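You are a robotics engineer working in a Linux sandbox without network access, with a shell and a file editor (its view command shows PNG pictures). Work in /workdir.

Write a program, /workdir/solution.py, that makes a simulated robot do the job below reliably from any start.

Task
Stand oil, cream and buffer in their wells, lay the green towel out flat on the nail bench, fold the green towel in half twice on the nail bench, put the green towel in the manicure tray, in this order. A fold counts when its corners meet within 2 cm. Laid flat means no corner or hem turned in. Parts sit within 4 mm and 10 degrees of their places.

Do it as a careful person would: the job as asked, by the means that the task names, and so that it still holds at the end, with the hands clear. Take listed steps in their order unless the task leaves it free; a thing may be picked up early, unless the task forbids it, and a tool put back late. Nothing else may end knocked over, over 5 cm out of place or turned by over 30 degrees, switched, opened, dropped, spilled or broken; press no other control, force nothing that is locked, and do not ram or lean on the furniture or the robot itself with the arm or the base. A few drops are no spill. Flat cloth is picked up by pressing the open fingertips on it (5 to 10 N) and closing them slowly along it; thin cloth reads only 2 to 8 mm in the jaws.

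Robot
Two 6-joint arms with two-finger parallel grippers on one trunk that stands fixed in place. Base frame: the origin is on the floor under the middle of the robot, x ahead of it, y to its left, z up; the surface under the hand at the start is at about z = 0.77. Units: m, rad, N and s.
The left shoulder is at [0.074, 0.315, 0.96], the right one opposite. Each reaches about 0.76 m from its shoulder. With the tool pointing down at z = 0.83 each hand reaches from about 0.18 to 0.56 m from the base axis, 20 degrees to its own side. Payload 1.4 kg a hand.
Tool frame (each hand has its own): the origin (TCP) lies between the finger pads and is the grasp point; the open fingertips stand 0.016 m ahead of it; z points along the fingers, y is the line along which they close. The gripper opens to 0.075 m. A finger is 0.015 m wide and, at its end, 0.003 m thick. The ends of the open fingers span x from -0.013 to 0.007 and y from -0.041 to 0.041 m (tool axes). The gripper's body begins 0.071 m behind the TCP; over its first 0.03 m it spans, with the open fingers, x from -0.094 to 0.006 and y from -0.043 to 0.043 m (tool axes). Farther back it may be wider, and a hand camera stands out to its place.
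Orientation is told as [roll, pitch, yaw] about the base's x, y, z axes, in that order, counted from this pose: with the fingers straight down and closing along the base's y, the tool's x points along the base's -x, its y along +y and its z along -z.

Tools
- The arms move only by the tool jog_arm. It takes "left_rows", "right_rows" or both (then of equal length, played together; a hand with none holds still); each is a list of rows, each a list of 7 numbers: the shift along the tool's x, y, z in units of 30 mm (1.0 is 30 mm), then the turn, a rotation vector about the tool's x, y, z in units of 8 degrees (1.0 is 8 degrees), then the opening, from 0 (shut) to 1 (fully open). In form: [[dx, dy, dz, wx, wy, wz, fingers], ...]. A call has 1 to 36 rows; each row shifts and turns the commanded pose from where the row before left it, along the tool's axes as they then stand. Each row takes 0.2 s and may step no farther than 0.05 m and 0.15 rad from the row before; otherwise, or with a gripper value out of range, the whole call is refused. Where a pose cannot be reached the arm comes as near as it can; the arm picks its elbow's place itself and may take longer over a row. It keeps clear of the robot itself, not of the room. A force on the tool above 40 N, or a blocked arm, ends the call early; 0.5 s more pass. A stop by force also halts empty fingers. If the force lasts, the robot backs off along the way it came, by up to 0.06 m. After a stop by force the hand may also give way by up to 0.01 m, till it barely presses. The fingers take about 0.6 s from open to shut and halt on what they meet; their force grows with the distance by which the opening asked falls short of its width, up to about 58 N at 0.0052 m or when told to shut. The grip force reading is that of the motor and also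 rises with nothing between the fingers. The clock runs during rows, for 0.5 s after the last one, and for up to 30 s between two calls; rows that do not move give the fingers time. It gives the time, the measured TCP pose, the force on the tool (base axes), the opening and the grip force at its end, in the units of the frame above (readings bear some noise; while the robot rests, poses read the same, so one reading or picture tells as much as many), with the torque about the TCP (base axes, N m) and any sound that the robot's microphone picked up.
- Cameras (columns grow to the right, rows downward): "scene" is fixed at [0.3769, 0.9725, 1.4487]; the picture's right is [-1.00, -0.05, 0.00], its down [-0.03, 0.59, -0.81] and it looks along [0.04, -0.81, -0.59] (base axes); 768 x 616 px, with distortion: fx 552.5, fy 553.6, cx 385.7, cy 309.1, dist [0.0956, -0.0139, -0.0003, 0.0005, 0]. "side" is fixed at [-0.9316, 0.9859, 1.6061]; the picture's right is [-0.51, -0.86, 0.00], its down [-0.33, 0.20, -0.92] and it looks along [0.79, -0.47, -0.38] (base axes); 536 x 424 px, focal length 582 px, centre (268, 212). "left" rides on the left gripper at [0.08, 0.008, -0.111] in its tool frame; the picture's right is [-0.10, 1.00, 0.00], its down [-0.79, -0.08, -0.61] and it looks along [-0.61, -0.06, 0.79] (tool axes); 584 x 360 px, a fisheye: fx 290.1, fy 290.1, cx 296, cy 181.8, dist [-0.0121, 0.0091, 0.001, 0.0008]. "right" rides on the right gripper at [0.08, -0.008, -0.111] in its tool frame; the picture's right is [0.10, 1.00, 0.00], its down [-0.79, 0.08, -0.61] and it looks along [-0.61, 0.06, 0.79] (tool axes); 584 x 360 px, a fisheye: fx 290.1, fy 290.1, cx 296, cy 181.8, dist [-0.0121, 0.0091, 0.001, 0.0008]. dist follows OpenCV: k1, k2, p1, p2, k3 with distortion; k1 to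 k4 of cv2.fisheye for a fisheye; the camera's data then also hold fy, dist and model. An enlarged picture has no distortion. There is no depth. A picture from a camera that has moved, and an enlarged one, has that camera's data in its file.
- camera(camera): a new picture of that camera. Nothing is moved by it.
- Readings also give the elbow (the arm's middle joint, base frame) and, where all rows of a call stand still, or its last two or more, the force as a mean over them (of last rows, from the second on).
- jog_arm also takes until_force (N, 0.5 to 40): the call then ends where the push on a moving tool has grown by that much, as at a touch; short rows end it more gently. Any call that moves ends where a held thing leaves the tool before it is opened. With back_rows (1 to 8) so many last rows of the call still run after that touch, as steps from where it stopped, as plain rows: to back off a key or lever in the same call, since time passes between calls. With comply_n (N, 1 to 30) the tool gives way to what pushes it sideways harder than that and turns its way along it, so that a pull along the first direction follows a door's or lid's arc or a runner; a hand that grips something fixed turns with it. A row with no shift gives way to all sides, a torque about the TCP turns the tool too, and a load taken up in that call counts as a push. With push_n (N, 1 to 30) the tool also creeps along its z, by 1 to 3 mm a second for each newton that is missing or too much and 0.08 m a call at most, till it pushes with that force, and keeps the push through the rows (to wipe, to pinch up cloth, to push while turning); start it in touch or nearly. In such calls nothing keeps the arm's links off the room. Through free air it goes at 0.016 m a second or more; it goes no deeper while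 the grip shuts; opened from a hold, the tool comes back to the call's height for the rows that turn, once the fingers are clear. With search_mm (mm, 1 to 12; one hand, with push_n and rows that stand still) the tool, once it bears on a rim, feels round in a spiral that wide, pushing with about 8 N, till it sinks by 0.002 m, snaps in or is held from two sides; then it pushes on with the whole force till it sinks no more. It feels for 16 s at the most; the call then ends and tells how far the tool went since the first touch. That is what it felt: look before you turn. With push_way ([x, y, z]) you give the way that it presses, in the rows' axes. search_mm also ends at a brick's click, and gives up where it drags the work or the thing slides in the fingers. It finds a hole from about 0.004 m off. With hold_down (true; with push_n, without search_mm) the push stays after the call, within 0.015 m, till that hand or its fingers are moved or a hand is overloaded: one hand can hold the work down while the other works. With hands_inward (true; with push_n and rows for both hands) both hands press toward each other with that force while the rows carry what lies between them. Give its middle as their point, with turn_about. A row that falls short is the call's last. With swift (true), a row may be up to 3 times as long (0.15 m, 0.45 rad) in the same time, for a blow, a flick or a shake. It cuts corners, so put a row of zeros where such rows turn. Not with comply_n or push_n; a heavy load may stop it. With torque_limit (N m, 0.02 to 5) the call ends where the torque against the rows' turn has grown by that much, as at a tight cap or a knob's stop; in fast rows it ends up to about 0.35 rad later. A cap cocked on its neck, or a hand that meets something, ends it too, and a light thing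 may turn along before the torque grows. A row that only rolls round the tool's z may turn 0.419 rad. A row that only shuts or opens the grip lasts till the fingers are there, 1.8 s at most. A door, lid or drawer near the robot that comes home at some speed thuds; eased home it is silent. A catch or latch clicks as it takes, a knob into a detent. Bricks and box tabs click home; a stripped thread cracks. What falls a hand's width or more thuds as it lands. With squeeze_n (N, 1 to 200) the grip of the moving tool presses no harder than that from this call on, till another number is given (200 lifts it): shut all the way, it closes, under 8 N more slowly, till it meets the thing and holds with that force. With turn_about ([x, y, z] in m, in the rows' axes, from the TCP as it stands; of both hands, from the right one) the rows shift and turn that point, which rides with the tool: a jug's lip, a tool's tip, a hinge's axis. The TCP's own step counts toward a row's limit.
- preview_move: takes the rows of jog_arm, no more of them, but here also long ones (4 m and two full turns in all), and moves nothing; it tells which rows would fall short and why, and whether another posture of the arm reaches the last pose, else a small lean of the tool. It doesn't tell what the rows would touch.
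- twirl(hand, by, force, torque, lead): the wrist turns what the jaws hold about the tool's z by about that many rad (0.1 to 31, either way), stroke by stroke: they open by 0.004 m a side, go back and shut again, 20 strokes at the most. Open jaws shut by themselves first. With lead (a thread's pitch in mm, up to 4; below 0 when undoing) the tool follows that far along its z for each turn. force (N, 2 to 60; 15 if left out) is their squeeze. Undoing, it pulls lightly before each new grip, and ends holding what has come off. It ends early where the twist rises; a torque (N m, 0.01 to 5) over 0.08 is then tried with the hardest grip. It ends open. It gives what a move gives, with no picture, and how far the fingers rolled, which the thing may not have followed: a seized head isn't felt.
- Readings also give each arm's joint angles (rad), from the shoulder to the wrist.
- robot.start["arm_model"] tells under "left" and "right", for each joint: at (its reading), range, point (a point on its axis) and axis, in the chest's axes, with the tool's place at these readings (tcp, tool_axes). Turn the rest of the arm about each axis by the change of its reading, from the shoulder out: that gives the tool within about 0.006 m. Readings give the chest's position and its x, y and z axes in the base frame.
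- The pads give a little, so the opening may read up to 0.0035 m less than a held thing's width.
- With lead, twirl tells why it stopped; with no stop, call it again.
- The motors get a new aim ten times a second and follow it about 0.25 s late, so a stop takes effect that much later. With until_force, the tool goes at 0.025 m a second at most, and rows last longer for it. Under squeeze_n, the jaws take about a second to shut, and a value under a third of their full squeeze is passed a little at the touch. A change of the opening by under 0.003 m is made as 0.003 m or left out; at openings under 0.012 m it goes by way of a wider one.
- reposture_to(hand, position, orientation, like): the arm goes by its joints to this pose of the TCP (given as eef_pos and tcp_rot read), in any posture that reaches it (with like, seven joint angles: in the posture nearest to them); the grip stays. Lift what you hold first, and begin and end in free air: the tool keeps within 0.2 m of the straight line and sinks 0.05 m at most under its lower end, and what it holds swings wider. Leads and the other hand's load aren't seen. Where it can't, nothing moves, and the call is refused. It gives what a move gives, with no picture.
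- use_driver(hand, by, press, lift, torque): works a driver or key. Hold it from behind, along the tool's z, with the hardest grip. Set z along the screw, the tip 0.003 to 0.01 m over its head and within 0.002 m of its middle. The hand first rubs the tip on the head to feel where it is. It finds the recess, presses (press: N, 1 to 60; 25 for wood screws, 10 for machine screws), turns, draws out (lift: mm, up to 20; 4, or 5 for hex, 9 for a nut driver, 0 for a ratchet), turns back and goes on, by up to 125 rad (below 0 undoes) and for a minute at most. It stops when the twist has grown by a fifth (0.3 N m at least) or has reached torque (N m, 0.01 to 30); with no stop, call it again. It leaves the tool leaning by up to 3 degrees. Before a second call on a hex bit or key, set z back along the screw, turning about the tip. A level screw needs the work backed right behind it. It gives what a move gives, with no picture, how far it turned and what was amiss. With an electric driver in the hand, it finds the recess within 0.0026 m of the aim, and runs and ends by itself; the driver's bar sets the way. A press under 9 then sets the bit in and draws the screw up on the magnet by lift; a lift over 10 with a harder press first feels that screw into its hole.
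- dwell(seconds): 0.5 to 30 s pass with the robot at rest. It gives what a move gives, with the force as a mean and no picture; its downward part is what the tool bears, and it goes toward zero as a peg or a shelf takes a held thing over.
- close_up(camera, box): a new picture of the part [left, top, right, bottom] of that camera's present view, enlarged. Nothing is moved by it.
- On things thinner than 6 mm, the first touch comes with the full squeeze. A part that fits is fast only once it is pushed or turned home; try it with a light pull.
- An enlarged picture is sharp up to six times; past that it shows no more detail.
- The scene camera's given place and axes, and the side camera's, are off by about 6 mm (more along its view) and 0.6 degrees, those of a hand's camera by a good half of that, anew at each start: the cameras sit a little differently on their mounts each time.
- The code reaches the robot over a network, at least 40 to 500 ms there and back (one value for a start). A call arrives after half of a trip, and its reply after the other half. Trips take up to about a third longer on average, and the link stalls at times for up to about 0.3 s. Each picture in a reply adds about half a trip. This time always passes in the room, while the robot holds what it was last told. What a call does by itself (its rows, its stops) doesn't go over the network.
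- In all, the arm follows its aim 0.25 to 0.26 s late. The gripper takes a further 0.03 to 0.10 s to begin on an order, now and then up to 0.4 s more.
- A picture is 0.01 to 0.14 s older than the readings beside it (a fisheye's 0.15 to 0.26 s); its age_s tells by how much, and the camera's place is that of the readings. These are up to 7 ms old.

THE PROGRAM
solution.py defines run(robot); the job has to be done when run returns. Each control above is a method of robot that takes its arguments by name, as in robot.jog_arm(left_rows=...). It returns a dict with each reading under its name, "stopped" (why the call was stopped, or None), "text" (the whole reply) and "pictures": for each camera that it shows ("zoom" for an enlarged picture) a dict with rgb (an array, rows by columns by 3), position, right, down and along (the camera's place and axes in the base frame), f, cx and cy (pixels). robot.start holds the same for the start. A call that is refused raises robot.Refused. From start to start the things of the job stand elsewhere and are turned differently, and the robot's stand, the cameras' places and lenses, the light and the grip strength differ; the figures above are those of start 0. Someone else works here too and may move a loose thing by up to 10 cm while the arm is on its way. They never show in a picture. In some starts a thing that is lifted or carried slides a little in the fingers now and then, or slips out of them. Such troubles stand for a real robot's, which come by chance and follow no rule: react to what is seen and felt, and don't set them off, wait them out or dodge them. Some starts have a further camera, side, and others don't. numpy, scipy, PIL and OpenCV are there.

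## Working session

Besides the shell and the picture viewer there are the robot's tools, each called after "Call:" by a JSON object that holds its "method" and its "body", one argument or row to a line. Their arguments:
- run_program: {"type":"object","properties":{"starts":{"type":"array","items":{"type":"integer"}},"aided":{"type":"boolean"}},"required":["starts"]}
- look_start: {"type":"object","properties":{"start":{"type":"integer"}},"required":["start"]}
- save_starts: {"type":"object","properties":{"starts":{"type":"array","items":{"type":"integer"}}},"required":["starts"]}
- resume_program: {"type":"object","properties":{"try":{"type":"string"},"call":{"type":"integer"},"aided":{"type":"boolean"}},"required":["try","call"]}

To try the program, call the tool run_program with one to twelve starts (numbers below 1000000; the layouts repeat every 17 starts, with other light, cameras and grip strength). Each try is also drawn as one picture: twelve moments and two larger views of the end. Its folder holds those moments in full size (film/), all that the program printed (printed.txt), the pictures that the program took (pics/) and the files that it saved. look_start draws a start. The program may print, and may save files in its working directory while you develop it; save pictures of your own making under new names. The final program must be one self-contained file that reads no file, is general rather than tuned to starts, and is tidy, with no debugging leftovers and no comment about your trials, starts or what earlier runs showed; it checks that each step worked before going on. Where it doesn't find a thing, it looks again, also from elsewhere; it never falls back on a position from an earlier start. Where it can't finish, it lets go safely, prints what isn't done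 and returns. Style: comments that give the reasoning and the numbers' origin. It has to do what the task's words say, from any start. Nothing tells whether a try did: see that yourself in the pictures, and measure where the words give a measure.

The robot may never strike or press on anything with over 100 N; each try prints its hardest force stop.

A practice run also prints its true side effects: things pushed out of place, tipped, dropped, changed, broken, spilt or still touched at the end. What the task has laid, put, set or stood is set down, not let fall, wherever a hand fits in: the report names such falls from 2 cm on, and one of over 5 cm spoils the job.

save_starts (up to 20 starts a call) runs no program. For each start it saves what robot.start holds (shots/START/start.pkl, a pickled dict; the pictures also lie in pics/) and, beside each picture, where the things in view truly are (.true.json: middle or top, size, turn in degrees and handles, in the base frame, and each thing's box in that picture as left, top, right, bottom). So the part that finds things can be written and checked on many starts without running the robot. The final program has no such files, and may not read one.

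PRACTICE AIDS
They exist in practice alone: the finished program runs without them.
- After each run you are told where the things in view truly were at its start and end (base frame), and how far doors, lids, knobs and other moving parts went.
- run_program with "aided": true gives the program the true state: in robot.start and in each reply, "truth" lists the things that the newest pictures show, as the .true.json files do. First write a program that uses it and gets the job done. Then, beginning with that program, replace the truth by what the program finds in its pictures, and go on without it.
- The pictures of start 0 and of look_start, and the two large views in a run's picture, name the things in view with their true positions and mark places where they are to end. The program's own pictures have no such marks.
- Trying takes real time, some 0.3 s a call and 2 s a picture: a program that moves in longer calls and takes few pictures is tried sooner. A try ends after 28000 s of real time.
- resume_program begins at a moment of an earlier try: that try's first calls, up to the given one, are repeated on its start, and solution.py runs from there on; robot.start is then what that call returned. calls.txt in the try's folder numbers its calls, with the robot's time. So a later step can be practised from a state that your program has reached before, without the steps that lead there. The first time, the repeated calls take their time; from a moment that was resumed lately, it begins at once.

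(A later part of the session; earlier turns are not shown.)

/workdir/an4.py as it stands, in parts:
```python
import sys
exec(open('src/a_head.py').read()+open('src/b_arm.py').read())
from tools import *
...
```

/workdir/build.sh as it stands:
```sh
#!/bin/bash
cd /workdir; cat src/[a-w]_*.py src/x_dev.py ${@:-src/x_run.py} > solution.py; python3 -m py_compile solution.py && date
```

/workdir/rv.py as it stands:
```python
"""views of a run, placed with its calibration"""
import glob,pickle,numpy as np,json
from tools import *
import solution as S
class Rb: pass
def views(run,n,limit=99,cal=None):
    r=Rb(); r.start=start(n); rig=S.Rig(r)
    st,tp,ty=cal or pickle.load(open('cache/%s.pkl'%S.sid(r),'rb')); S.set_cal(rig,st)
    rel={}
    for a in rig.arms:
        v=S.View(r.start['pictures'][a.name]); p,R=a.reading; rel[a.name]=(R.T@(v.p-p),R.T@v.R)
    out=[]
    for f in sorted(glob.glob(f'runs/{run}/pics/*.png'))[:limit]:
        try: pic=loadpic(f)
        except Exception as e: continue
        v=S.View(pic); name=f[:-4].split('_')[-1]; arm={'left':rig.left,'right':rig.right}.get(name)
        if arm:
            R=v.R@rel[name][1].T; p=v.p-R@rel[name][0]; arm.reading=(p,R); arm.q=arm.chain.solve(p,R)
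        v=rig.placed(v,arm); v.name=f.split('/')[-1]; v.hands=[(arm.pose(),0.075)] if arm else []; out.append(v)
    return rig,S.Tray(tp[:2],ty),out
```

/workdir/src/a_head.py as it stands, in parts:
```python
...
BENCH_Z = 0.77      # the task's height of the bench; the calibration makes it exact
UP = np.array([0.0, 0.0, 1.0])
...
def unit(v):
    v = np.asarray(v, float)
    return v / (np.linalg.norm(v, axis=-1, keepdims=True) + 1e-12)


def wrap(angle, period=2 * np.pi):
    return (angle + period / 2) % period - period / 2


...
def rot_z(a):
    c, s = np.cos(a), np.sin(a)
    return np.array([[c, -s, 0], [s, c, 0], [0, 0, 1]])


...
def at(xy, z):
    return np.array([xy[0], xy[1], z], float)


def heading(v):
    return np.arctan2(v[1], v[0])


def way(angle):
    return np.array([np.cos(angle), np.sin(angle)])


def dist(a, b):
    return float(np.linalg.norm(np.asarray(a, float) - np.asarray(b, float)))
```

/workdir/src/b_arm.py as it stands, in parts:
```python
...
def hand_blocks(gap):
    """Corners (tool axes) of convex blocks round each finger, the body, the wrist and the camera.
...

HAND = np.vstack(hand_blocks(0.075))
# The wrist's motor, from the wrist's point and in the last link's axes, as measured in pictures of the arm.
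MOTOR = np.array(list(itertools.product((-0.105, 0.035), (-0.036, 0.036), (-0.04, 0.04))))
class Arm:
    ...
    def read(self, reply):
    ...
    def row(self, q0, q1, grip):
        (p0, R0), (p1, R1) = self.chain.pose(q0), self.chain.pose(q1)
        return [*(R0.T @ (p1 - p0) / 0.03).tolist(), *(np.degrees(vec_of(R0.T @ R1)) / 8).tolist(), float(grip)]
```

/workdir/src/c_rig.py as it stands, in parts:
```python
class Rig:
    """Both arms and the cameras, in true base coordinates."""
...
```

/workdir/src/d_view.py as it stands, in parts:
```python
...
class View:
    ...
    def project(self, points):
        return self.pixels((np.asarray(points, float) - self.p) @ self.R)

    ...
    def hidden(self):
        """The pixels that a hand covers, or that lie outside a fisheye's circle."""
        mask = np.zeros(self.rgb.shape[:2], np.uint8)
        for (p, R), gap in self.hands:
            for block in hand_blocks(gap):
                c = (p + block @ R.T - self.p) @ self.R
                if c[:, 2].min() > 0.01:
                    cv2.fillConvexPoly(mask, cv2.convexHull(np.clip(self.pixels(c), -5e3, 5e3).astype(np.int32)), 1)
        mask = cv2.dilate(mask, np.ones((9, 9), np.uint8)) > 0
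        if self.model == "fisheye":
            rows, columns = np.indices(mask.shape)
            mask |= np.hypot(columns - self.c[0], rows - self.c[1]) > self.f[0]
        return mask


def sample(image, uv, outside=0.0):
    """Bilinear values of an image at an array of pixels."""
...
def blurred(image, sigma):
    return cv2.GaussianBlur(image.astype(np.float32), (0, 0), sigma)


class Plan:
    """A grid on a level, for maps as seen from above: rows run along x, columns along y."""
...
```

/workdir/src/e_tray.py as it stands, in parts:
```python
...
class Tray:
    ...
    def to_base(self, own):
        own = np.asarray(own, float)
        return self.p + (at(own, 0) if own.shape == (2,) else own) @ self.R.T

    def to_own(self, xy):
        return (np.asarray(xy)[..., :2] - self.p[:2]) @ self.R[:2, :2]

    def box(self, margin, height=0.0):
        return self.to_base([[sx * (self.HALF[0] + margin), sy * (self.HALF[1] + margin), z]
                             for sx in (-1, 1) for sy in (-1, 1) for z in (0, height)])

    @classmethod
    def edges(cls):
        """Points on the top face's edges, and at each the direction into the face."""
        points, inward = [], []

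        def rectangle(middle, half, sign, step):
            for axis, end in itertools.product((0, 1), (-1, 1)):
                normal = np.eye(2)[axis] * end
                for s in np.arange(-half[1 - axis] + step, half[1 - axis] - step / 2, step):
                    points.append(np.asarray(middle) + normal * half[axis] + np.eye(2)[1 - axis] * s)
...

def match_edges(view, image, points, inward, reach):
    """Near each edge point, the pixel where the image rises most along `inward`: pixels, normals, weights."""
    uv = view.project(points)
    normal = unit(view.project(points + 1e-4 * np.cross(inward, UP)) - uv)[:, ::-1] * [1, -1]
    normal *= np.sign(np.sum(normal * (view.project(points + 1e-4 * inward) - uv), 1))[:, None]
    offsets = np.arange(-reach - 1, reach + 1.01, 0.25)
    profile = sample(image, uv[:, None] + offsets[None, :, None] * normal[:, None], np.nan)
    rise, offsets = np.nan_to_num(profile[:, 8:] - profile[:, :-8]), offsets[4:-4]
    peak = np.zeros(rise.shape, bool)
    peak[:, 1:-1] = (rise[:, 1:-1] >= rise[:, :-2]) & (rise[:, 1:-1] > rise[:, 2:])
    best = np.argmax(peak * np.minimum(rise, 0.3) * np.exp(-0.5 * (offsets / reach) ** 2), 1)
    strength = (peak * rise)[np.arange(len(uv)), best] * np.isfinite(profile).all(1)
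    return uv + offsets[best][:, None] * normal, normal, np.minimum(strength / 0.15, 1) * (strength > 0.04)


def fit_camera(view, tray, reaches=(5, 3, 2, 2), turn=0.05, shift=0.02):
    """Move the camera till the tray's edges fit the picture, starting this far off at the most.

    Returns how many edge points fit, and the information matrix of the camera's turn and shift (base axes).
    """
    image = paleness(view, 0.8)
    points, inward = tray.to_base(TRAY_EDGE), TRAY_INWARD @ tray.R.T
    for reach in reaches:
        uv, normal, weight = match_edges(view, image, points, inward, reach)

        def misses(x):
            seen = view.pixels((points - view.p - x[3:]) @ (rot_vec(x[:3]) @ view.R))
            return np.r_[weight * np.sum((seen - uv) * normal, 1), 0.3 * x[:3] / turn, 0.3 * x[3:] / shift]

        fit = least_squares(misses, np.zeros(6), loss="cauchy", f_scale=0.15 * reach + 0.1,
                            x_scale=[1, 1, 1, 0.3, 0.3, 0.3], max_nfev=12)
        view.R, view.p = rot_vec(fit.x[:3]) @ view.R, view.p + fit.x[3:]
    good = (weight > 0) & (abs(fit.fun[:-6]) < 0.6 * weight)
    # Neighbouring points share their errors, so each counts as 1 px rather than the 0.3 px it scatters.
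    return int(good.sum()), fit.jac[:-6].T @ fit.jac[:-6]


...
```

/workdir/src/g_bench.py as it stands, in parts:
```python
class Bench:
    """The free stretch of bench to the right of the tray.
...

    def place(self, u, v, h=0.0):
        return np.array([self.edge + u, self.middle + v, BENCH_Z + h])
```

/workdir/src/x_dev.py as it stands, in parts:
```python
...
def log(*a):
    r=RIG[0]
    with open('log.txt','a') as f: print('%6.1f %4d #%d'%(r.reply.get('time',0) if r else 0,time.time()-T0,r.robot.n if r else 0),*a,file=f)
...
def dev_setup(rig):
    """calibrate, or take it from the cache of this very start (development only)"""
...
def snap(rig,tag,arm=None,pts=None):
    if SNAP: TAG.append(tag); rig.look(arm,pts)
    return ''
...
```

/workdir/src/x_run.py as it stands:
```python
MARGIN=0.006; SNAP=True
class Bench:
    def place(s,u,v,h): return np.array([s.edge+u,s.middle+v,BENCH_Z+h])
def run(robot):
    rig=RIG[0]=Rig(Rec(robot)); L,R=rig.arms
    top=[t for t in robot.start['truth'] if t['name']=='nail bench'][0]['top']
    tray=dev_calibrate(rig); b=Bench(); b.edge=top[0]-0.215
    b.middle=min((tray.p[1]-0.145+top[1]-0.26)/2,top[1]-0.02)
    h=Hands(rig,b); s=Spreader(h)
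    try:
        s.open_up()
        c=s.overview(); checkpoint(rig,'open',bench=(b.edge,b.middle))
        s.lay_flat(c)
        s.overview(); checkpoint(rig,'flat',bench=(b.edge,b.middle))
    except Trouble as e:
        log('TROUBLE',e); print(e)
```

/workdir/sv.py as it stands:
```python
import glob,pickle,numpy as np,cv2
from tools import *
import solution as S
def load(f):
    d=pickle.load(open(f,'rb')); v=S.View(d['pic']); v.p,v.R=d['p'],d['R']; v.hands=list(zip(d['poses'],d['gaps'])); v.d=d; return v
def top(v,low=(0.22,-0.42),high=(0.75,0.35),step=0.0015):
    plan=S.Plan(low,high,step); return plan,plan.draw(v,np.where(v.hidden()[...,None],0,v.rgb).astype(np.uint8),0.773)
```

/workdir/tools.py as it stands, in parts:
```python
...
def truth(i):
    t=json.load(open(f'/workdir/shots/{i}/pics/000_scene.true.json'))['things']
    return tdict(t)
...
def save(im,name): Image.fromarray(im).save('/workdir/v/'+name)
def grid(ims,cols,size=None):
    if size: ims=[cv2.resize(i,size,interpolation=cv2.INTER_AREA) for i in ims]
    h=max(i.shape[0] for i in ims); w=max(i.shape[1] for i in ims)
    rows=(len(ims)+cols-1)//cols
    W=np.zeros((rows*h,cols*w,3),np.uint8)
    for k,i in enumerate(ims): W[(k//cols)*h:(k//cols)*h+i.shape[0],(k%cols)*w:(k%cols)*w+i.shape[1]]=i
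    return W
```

View /workdir/v/a.png

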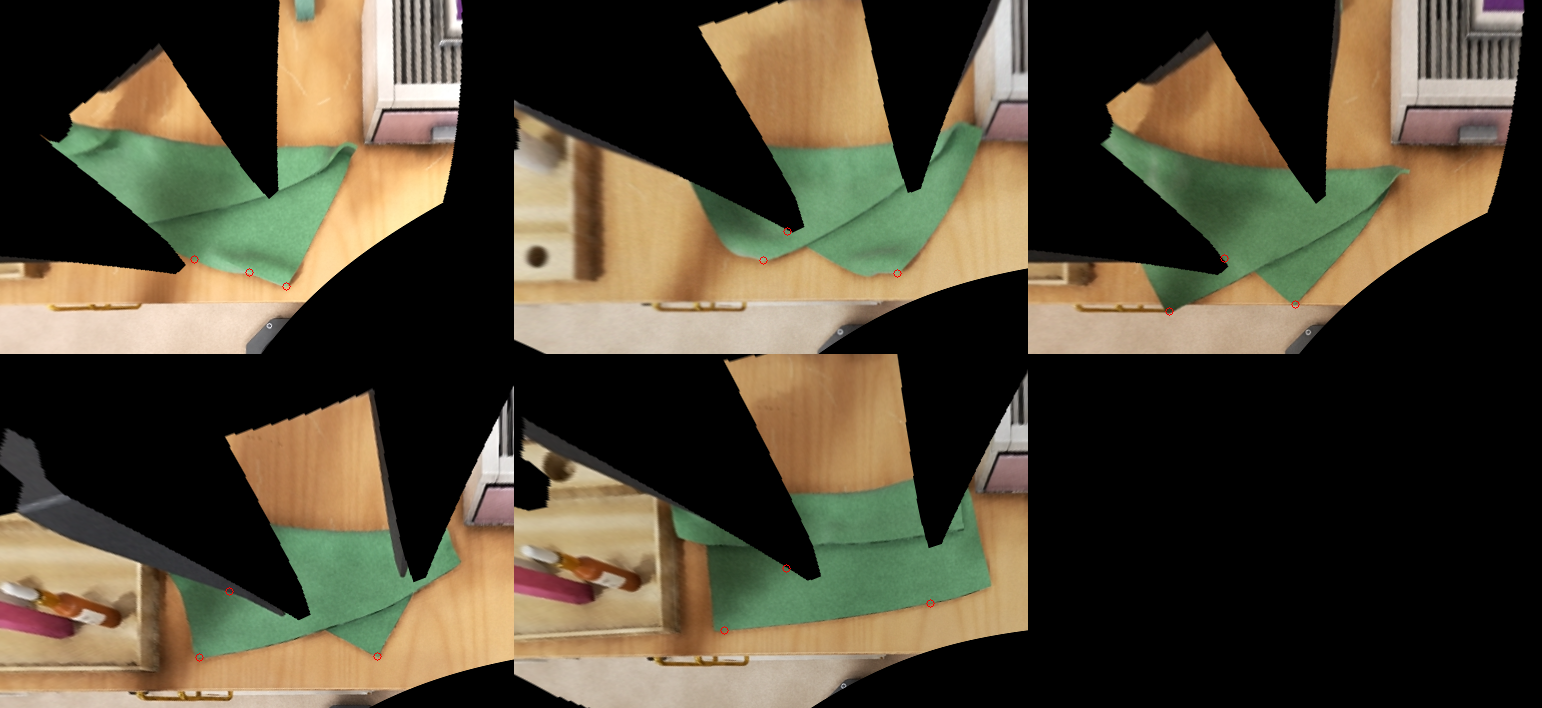

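```bash
cd /workdir
python3 - <<'EOF'
p='src/b_arm.py'; s=open(p).read()
s=s.replace('''HAND = np.vstack(hand_blocks(0.075))
''','''def hand_points(p, R, gap):
    """Points, a centimetre apart at the most, on all edges and diagonals of the hand's blocks."""
    first, second = np.triu_indices(8, 1)
    t = np.linspace(0, 1, 11)[:, None, None]
    return p + np.vstack([(t * b[first] + (1 - t) * b[second]).reshape(-1, 3) for b in hand_blocks(gap)]) @ R.T


class Solid:
    """An upright obstacle: a rectangle of these half sides, rounded out by a radius, up to a top."""

    def __init__(self, xy, top, half=(0.0, 0.0), yaw=0.0, radius=0.0):
        self.xy, self.top, self.half, self.R, self.radius = np.array(xy[:2]), top, half, rot_z(yaw)[:2, :2], radius

    def distance(self, points):
        beside = np.maximum(abs((points[:, :2] - self.xy) @ self.R) - self.half, 0)
        return np.maximum(np.hypot(*beside.T) - self.radius, points[:, 2] - self.top).min()


def clearance(points, solids):
    return min(solid.distance(points) for solid in solids)


HAND = np.vstack(hand_blocks(0.075))
''')
open(p,'w').write(s)

p='src/g_bench.py'; s=open(p).read()
s=s.replace('''
    def place(self''','''        # The dust extractor is 75 mm high, and its knob reaches to 0.22 m from the edge.
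        self.extractor = Solid([self.edge + 0.33, right - 0.15], BENCH_Z + 0.075, (0.11, 0.153))

    def place(self''')
open(p,'w').write(s)

p='src/e_tray.py'; s=open(p).read()
s=s.replace('''    @classmethod
    def edges''','''    def solids(self):
        """The three rims and the block with the wells."""
        (x, y), back = self.HALF, self.OPEN_MIDDLE[1] + self.OPEN_HALF[1]
        parts = [((x - 0.003, 0), (0.003, y)), ((0.003 - x, 0), (0.003, y)), ((0, 0.003 - y), (x, 0.003)),
                 ((0, (back + y) / 2), (x, (y - back) / 2))]
        return [Solid(self.to_base(middle), self.TOP, half, self.yaw) for middle, half in parts]

    @classmethod
    def edges''')
s=s.replace('''def match_edges(view, image, points, inward, reach):
    """Near each edge point, the pixel where the image rises most along `inward`: pixels, normals, weights."""
    uv = view.project(points)
    normal = unit(view.project(points + 1e-4 * np.cross(inward, UP)) - uv)[:, ::-1] * [1, -1]
    normal *= np.sign(np.sum(normal * (view.project(points + 1e-4 * inward) - uv), 1))[:, None]
''','''def match_edges(image, uv, normal, reach):
    """Near each pixel, the place where the image rises most along its normal, and a weight for that rise."""
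''')
s=s.replace("return uv + offsets[best][:, None] * normal, normal, np.minimum","return uv + offsets[best][:, None] * normal, np.minimum")
s=s.replace('''        uv, normal, weight = match_edges(view, image, points, inward, reach)
''','''        uv = view.project(points)
        normal = unit(view.project(points + 1e-4 * np.cross(inward, UP)) - uv)[:, ::-1] * [1, -1]
        normal *= np.sign(np.sum(normal * (view.project(points + 1e-4 * inward) - uv), 1))[:, None]
        uv, weight = match_edges(image, uv, normal, reach)
''')
open(p,'w').write(s)

p='src/d_view.py'; s=open(p).read()
s=s.replace('''        mask = cv2.dilate(mask, np.ones((9, 9), np.uint8)) > 0
''','''        # The blocks are a few pixels off; what is as dark as the hand and close to them belongs to it too.
        grown = lambda image, size: cv2.dilate(image.astype(np.uint8), np.ones((size, size), np.uint8)) > 0
        red = blurred(self.rgb, 1.0)[..., 0]
        dark = (np.ptp(blurred(self.rgb, 1.0), axis=-1) < 0.25 * red + 4) & (red < 0.5 * np.percentile(red, 80))
        mask = grown(mask, 7) | grown(dark & grown(mask, 31), 7)
''')
open(p,'w').write(s)
EOF
cat > src/g_items.py <<'EOF'


# ------------------------------------------------------------------------------------ oil, cream and buffer

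def tint(view, colour):
    """An image that is above zero on one colour. Thresholds lie halfway to the nearest other colour in the tray."""
    r, g, b = np.moveaxis(blurred(view.rgb, 0.8) + 8, -1, 0)
    images = {"pink": lambda: np.minimum((r - g) / (r + g) - 0.08, 1.5 * (b - g) / (b + g) + 0.02),
              "teal": lambda: np.minimum(b, g) / r / 4 - 0.38,
              "amber": lambda: np.minimum((r - g) / (r + g) - 0.24, (g - b) / (g + b) - 0.1),
              "white": lambda: np.minimum((b - r) / (b + r) + 0.12, 0.1 - abs(r - g) / (r + g))}
    return np.where(view.hidden(), np.nan, 2 * np.clip(images[colour](), -0.3, 0.3)).astype(np.float32)


def prism(radius, low, high, sides=20):
    angles = (np.arange(sides) + 0.5) * 2 * np.pi / sides
    return np.array([at(radius * way(a), z) for a in angles for z in (low, high)])


class Item:
    """A thing that goes into a well. Its parts are convex shapes of one colour, measured in enlarged pictures."""

    def __init__(self, name, width, height, parts, square=False):
        self.name, self.width, self.height, self.parts, self.square = name, width, height, parts, square
        self.foot, self.yaw = None, 0.0

    def solid(self):
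        if self.square:
            return Solid(self.foot, self.foot[2] + self.height, [self.width / 2] * 2, self.yaw)
        return Solid(self.foot, self.foot[2] + self.height, radius=self.width / 2)

    def search(self, view, tray, bench):
        """The foot at which the parts cover most of their colours: in the tray, or on the bench round it."""
        xy = Plan((bench.edge, tray.p[1] - 0.26), (bench.edge + 0.32, tray.p[1] + 0.26), 0.004).xy.reshape(-1, 2)
        feet = np.c_[xy, np.where(np.all(abs(tray.to_own(xy)) < tray.HALF, 1), tray.FLOOR, BENCH_Z)]
        cover = 1.0
        for colour, shape in self.parts:
            middle = shape.mean(0)
            inner = shape[::3] if len(shape) > 8 else shape
            inner = middle + np.vstack([(inner - middle) * share for share in (0.75, 0.4)])
            seen = sample(tint(view, colour), view.project(feet[:, None] + inner), np.nan)
            cover = cover * (0.1 + np.clip(np.nan_to_num(seen) * 10, 0, 1).mean(1))
        return feet[np.argmax(cover)]

    def fit(self, view, foot, yaw):
        """Slide and turn the upright shape till its outline fits the picture: foot, yaw and the share that fits."""
        images = [tint(view, colour) for colour, _ in self.parts]
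        pixel = dist(view.p, foot) / view.f[0]
        for reach in np.maximum(np.array([0.006, 0.004, 0.002, 0.0012]) / pixel, 2):
            own, found, normals, weights = [], [], [], []
            for image, (_, shape) in zip(images, self.parts):
                uv = view.project(foot + shape @ rot_z(yaw).T)
                hull = cv2.convexHull(uv.astype(np.float32), returnPoints=False)[:, 0]
                for i, j in zip(hull, np.roll(hull, -1)):
                    count = max(int(dist(uv[i], uv[j]) * pixel / 0.002), 1)
                    points = shape[i] + ((np.arange(count) + 0.5) / count)[:, None] * (shape[j] - shape[i])
                    normal = np.tile(way(heading(uv[j] - uv[i]) + np.pi / 2), (count, 1))
                    edge, weight = match_edges(image, view.project(foot + points @ rot_z(yaw).T), normal, reach)
                    for store, values in zip((own, found, normals, weights), (points, edge, normal, weight)):
                        store.extend(values)
            own, found, normals, weights = map(np.array, (own, found, normals, weights))

            def misses(x):
                uv = view.project(foot + at(x, 0) + own @ rot_z(yaw + self.square * x[2] / 0.015).T)
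                return np.r_[weights * np.sum((uv - found) * normals, 1) * pixel, 0.05 * x]

            fit = least_squares(misses, np.zeros(3), loss="cauchy", f_scale=0.25 * reach * pixel, max_nfev=10)
            foot, yaw = foot + at(fit.x, 0), yaw + self.square * fit.x[2] / 0.015
        return foot, yaw, np.mean((weights > 0.3) & (abs(fit.fun[:-3]) < weights * max(0.0008, pixel)))

    def locate(self, view, tray, bench, near=None):
        """Find the item standing upright in a picture, near a place or anywhere. Returns whether it was found."""
        foot = self.search(view, tray, bench) if near is None else near
        yaws = self.yaw + np.radians([0, 22, 45, 67] if self.square else [0])
        foot, yaw, share = max((self.fit(view, foot, yaw) for yaw in yaws), key=lambda fit: fit[2])
        self.share = share  #DEV
        if share > 0.42:
            self.foot, self.yaw = foot, yaw
        return share > 0.42


def items():
    return [Item("oil", 0.030, 0.082, [("amber", prism(0.0148, 0.001, 0.047)), ("white", prism(0.0063, 0.066, 0.081))]),
            Item("cream", 0.047, 0.046, [("teal", prism(0.0233, 0.035, 0.0455))]),
            Item("buffer", 0.025, 0.090, [("pink", prism(0.0172, 0.0003, 0.0897, 4))], square=True)]
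EOF
./build.sh src/x_none.py; cat > t_items.py <<'EOF'
from rv import *
import time
ims=[]; E={}
for n in (0,1,3,10,11,14):
    rig,tray,V=views('009_start%d'%n,n,12); T=truth(n); B=S.Bench(V[4:12],tray); t=T['manicure tray']
    turn=S.wrap(tray.yaw-np.radians(t['yaw'])); G=lambda c:tray.p[:2]+S.rot_z(turn)[:2,:2]@(np.array(c[:2])-t['centre'][:2])
    for v in V[5:9]:
        if v.arm is None: S.fit_camera(v,tray)
        im=cv2.resize(v.rgb,None,fx=3,fy=3,interpolation=cv2.INTER_CUBIC); row=[]; UV=[]
        for it,k in zip(S.items(),('cuticle oil','hand cream','nail buffer')):
            ok=it.locate(v,tray,B); c=G(T[k]['centre'])
            row.append('%s %.2f %s %s'%(it.name,it.share,np.round((it.foot[:2]-c)*1e3,1) if ok else '-','%.1f'%np.degrees(S.wrap(it.yaw-turn-np.radians(T[k]['yaw']),np.pi/2)) if it.square and ok else ''))
            for _,sh in it.parts:
                uv=v.project((it.foot if ok else S.at(c,0.776))+sh@S.rot_z(it.yaw).T)*3+1; UV+=list(uv); cv2.polylines(im,[cv2.convexHull(uv.astype(np.int32))],True,(0,255,0) if ok else (255,0,0),1)
        print(n,v.name[4:-4],' | '.join(row))
        UV=np.array(UV); c=(UV.min(0)+UV.max(0))/2; h=np.ptp(UV,axis=0).max()*0.55
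        if v.arm is None: ims.append(cv2.warpAffine(im,np.array([[300/h,0,300-c[0]*300/h],[0,300/h,250-c[1]*300/h]]),(600,500),flags=cv2.INTER_AREA))
save(grid(ims,3),'a.png')
EOF
time python3 t_items.py
```

```text
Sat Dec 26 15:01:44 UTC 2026
0 zoom oil 0.58 [ 0.4 -0. ]  | cream 0.48 [ 0.8 -2. ]  | buffer 0.85 [0.1 0.8] 0.7
0 left oil 0.45 [1.6 0.2]  | cream 0.44 [-0.3  0.1]  | buffer 0.83 [2.3 0.5] -1.2
0 left oil 0.29 -  | cream 0.43 [ 0.7 -2.1]  | buffer 0.91 [1.4 0.8] 2.7
0 left oil 0.24 -  | cream 0.42 [2.9 0.1]  | buffer 0.87 [1.4 1.2] 14.4
1 zoom oil 0.51 [-0.2 -0.4]  | cream 0.58 [ 0.9 -1.5]  | buffer 0.92 [-0.3 -0.5] -0.4
1 left oil 0.54 [ 1.2 -0.3]  | cream 0.41 -  | buffer 0.92 [ 0.9 -0.4] 2.5
1 left oil 0.61 [1.3 4. ]  | cream 0.46 [3.1 1.4]  | buffer 0.92 [1.8 2.8] 1.5
1 left oil 0.67 [-4.  -2.3]  | cream 0.47 [ 0.7 -1.8]  | buffer 0.80 [-3.3 -1.6] -29.4
3 zoom oil 0.60 [-1.  -9.7]  | cream 0.70 [ 0.8 -9.4]  | buffer 0.77 [-0.3 -9.9] 1.0
3 left oil 0.51 [-1. -0.]  | cream 0.54 [2.5 2.1]  | buffer 0.66 [0.4 0.5] 3.7
3 left oil 0.35 -  | cream 0.36 -  | buffer 0.80 [0.7 1.7] -0.0
3 left oil 0.60 [1.2 3.9]  | cream 0.28 -  | buffer 0.80 [2.1 5.8] -11.3
10 zoom oil 0.52 [9.6 0.6]  | cream 0.83 [10.6  2.5]  | buffer 0.77 [8.8 4.4] -0.8
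10 left oil 0.56 [-1.  -0.8]  | cream 0.58 [-1.6 -0.8]  | buffer 0.70 [-0.6 -0. ] 1.2
10 left oil 0.36 -  | cream 0.51 [1.9 1.8]  | buffer 0.88 [-0.2  1.2] -0.8
10 left oil 0.59 [0.3 2.1]  | cream 0.00 -  | buffer 0.53 [-0.1  3.9] -4.2
11 zoom oil 0.53 [-0.  -1.1]  | cream 0.55 [-0.6 -2.8]  | buffer 0.94 [ 0.  -1.2] -0.7
11 left oil 0.39 -  | cream 0.45 [-0.7 -2. ]  | buffer 0.44 [ 1.2 -2.5] 0.7
11 left oil 0.28 -  | cream 0.41 -  | buffer 0.76 [ 0.9 -0.2] -1.7
11 left oil 0.64 [0.1 1.1]  | cream 0.05 -  | buffer 0.62 [0.7 1.7] -9.6
14 zoom oil 0.45 [-0.5  1. ]  | cream 0.49 [0.2 1.1]  | buffer 0.97 [-0.2  1.5] -0.3
14 left oil 0.60 [0.4 1.4]  | cream 0.03 -  | buffer 0.89 [0.6 0.9] -0.6
14 left oil 0.69 [0.7 3.3]  | cream 0.42 [2.5 2.1]  | buffer 0.67 [2.1 2.2] 0.2
14 left oil 0.65 [-3.1 -0.1]  | cream 0.21 -  | buffer 0.75 [0.9 2.8] -42.4
real	0m15.503s
user	0m15.124s
sys	0m0.609s
```

View /workdir/v/a.png

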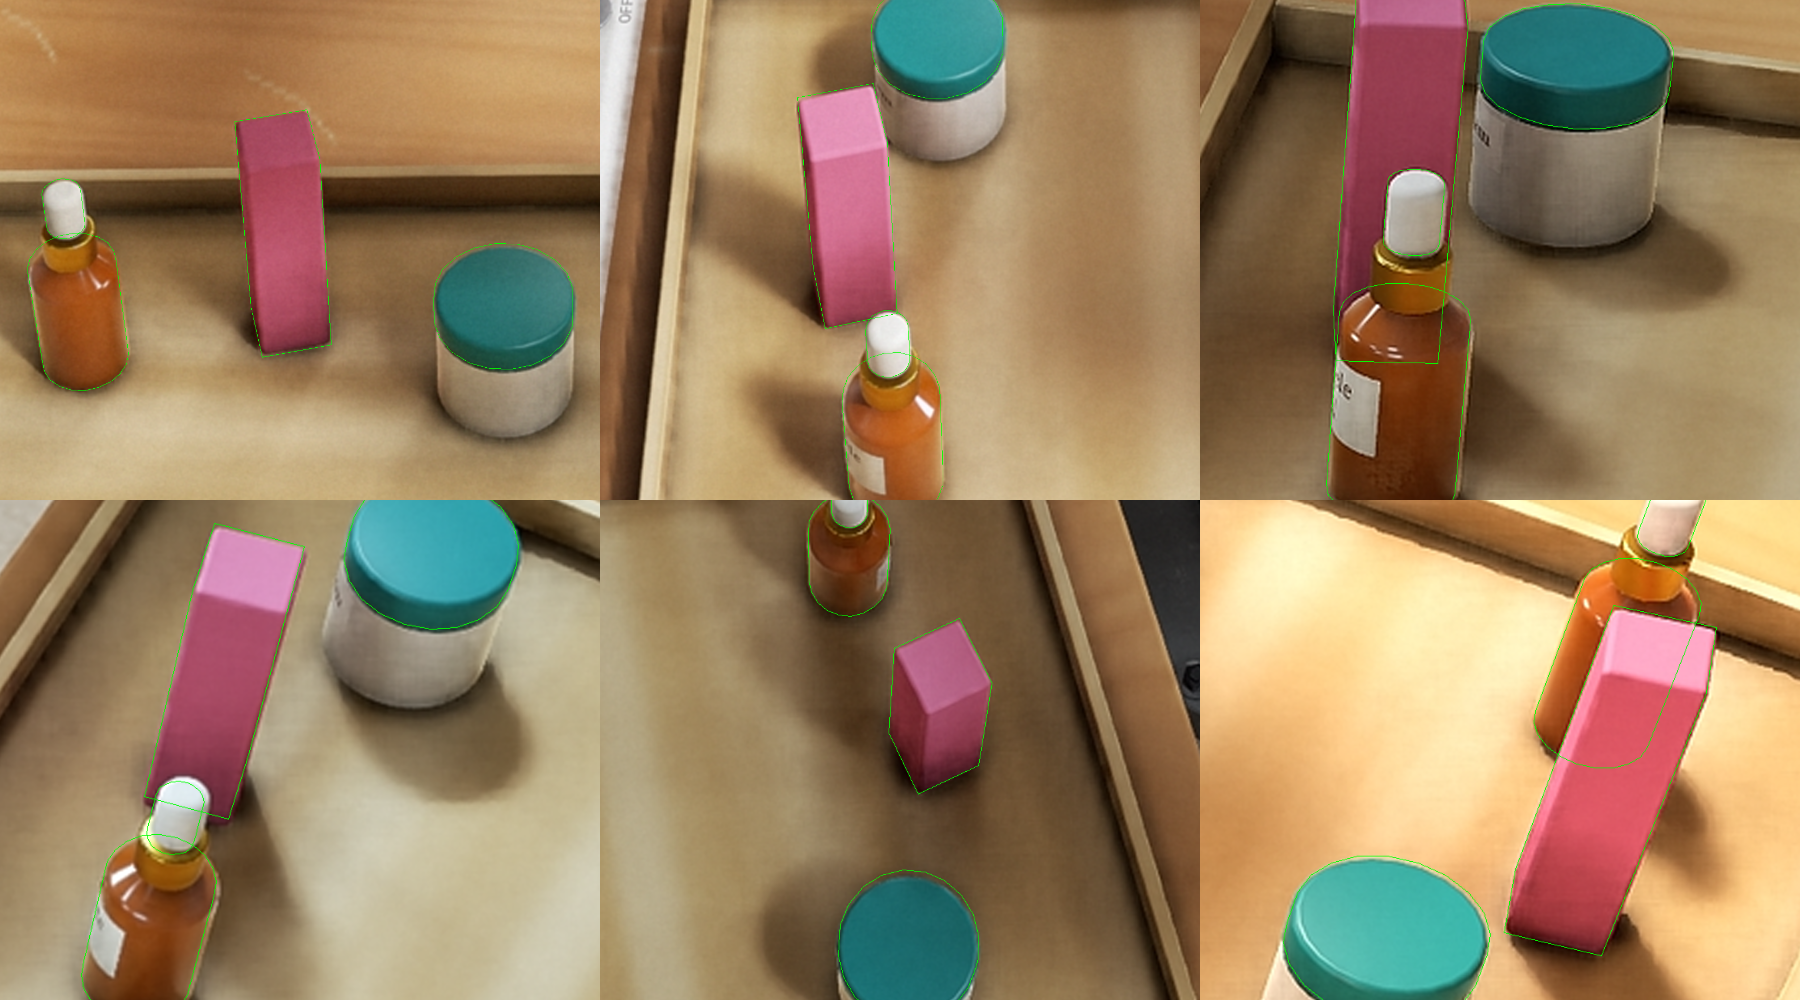

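```bash
cd /workdir && ls && wc -l src/*.py && cat build.sh
```

```text
__pycache__
an1.py
an2.py
an3.py
an4.py
an5.py
an6.py
build.sh
cache
fake.py
fit1.pkl
lg.py
pics
runs
rv.py
shots
showsn.py
solution.py
src
start0
sv.py
t_items.py
tools.py
v
   76 src/a_head.py
  214 src/b_arm.py
  179 src/c_rig.py
  115 src/d_view.py
  157 src/e_tray.py
   98 src/f_cal.py
   37 src/g_bench.py
   85 src/g_items.py
   75 src/h_cloth.py
  177 src/i_pinch.py
   20 src/x_arm.py
   88 src/x_dev.py
   39 src/x_exp.py
   52 src/x_lib.py
    0 src/x_none.py
   12 src/x_p1.py
   16 src/x_run.py
   77 src/x_vis.py
 1517 total
#!/bin/bash
cd /workdir; cat src/[a-w]_*.py src/x_dev.py ${@:-src/x_run.py} > solution.py; python3 -m py_compile solution.py && date
```

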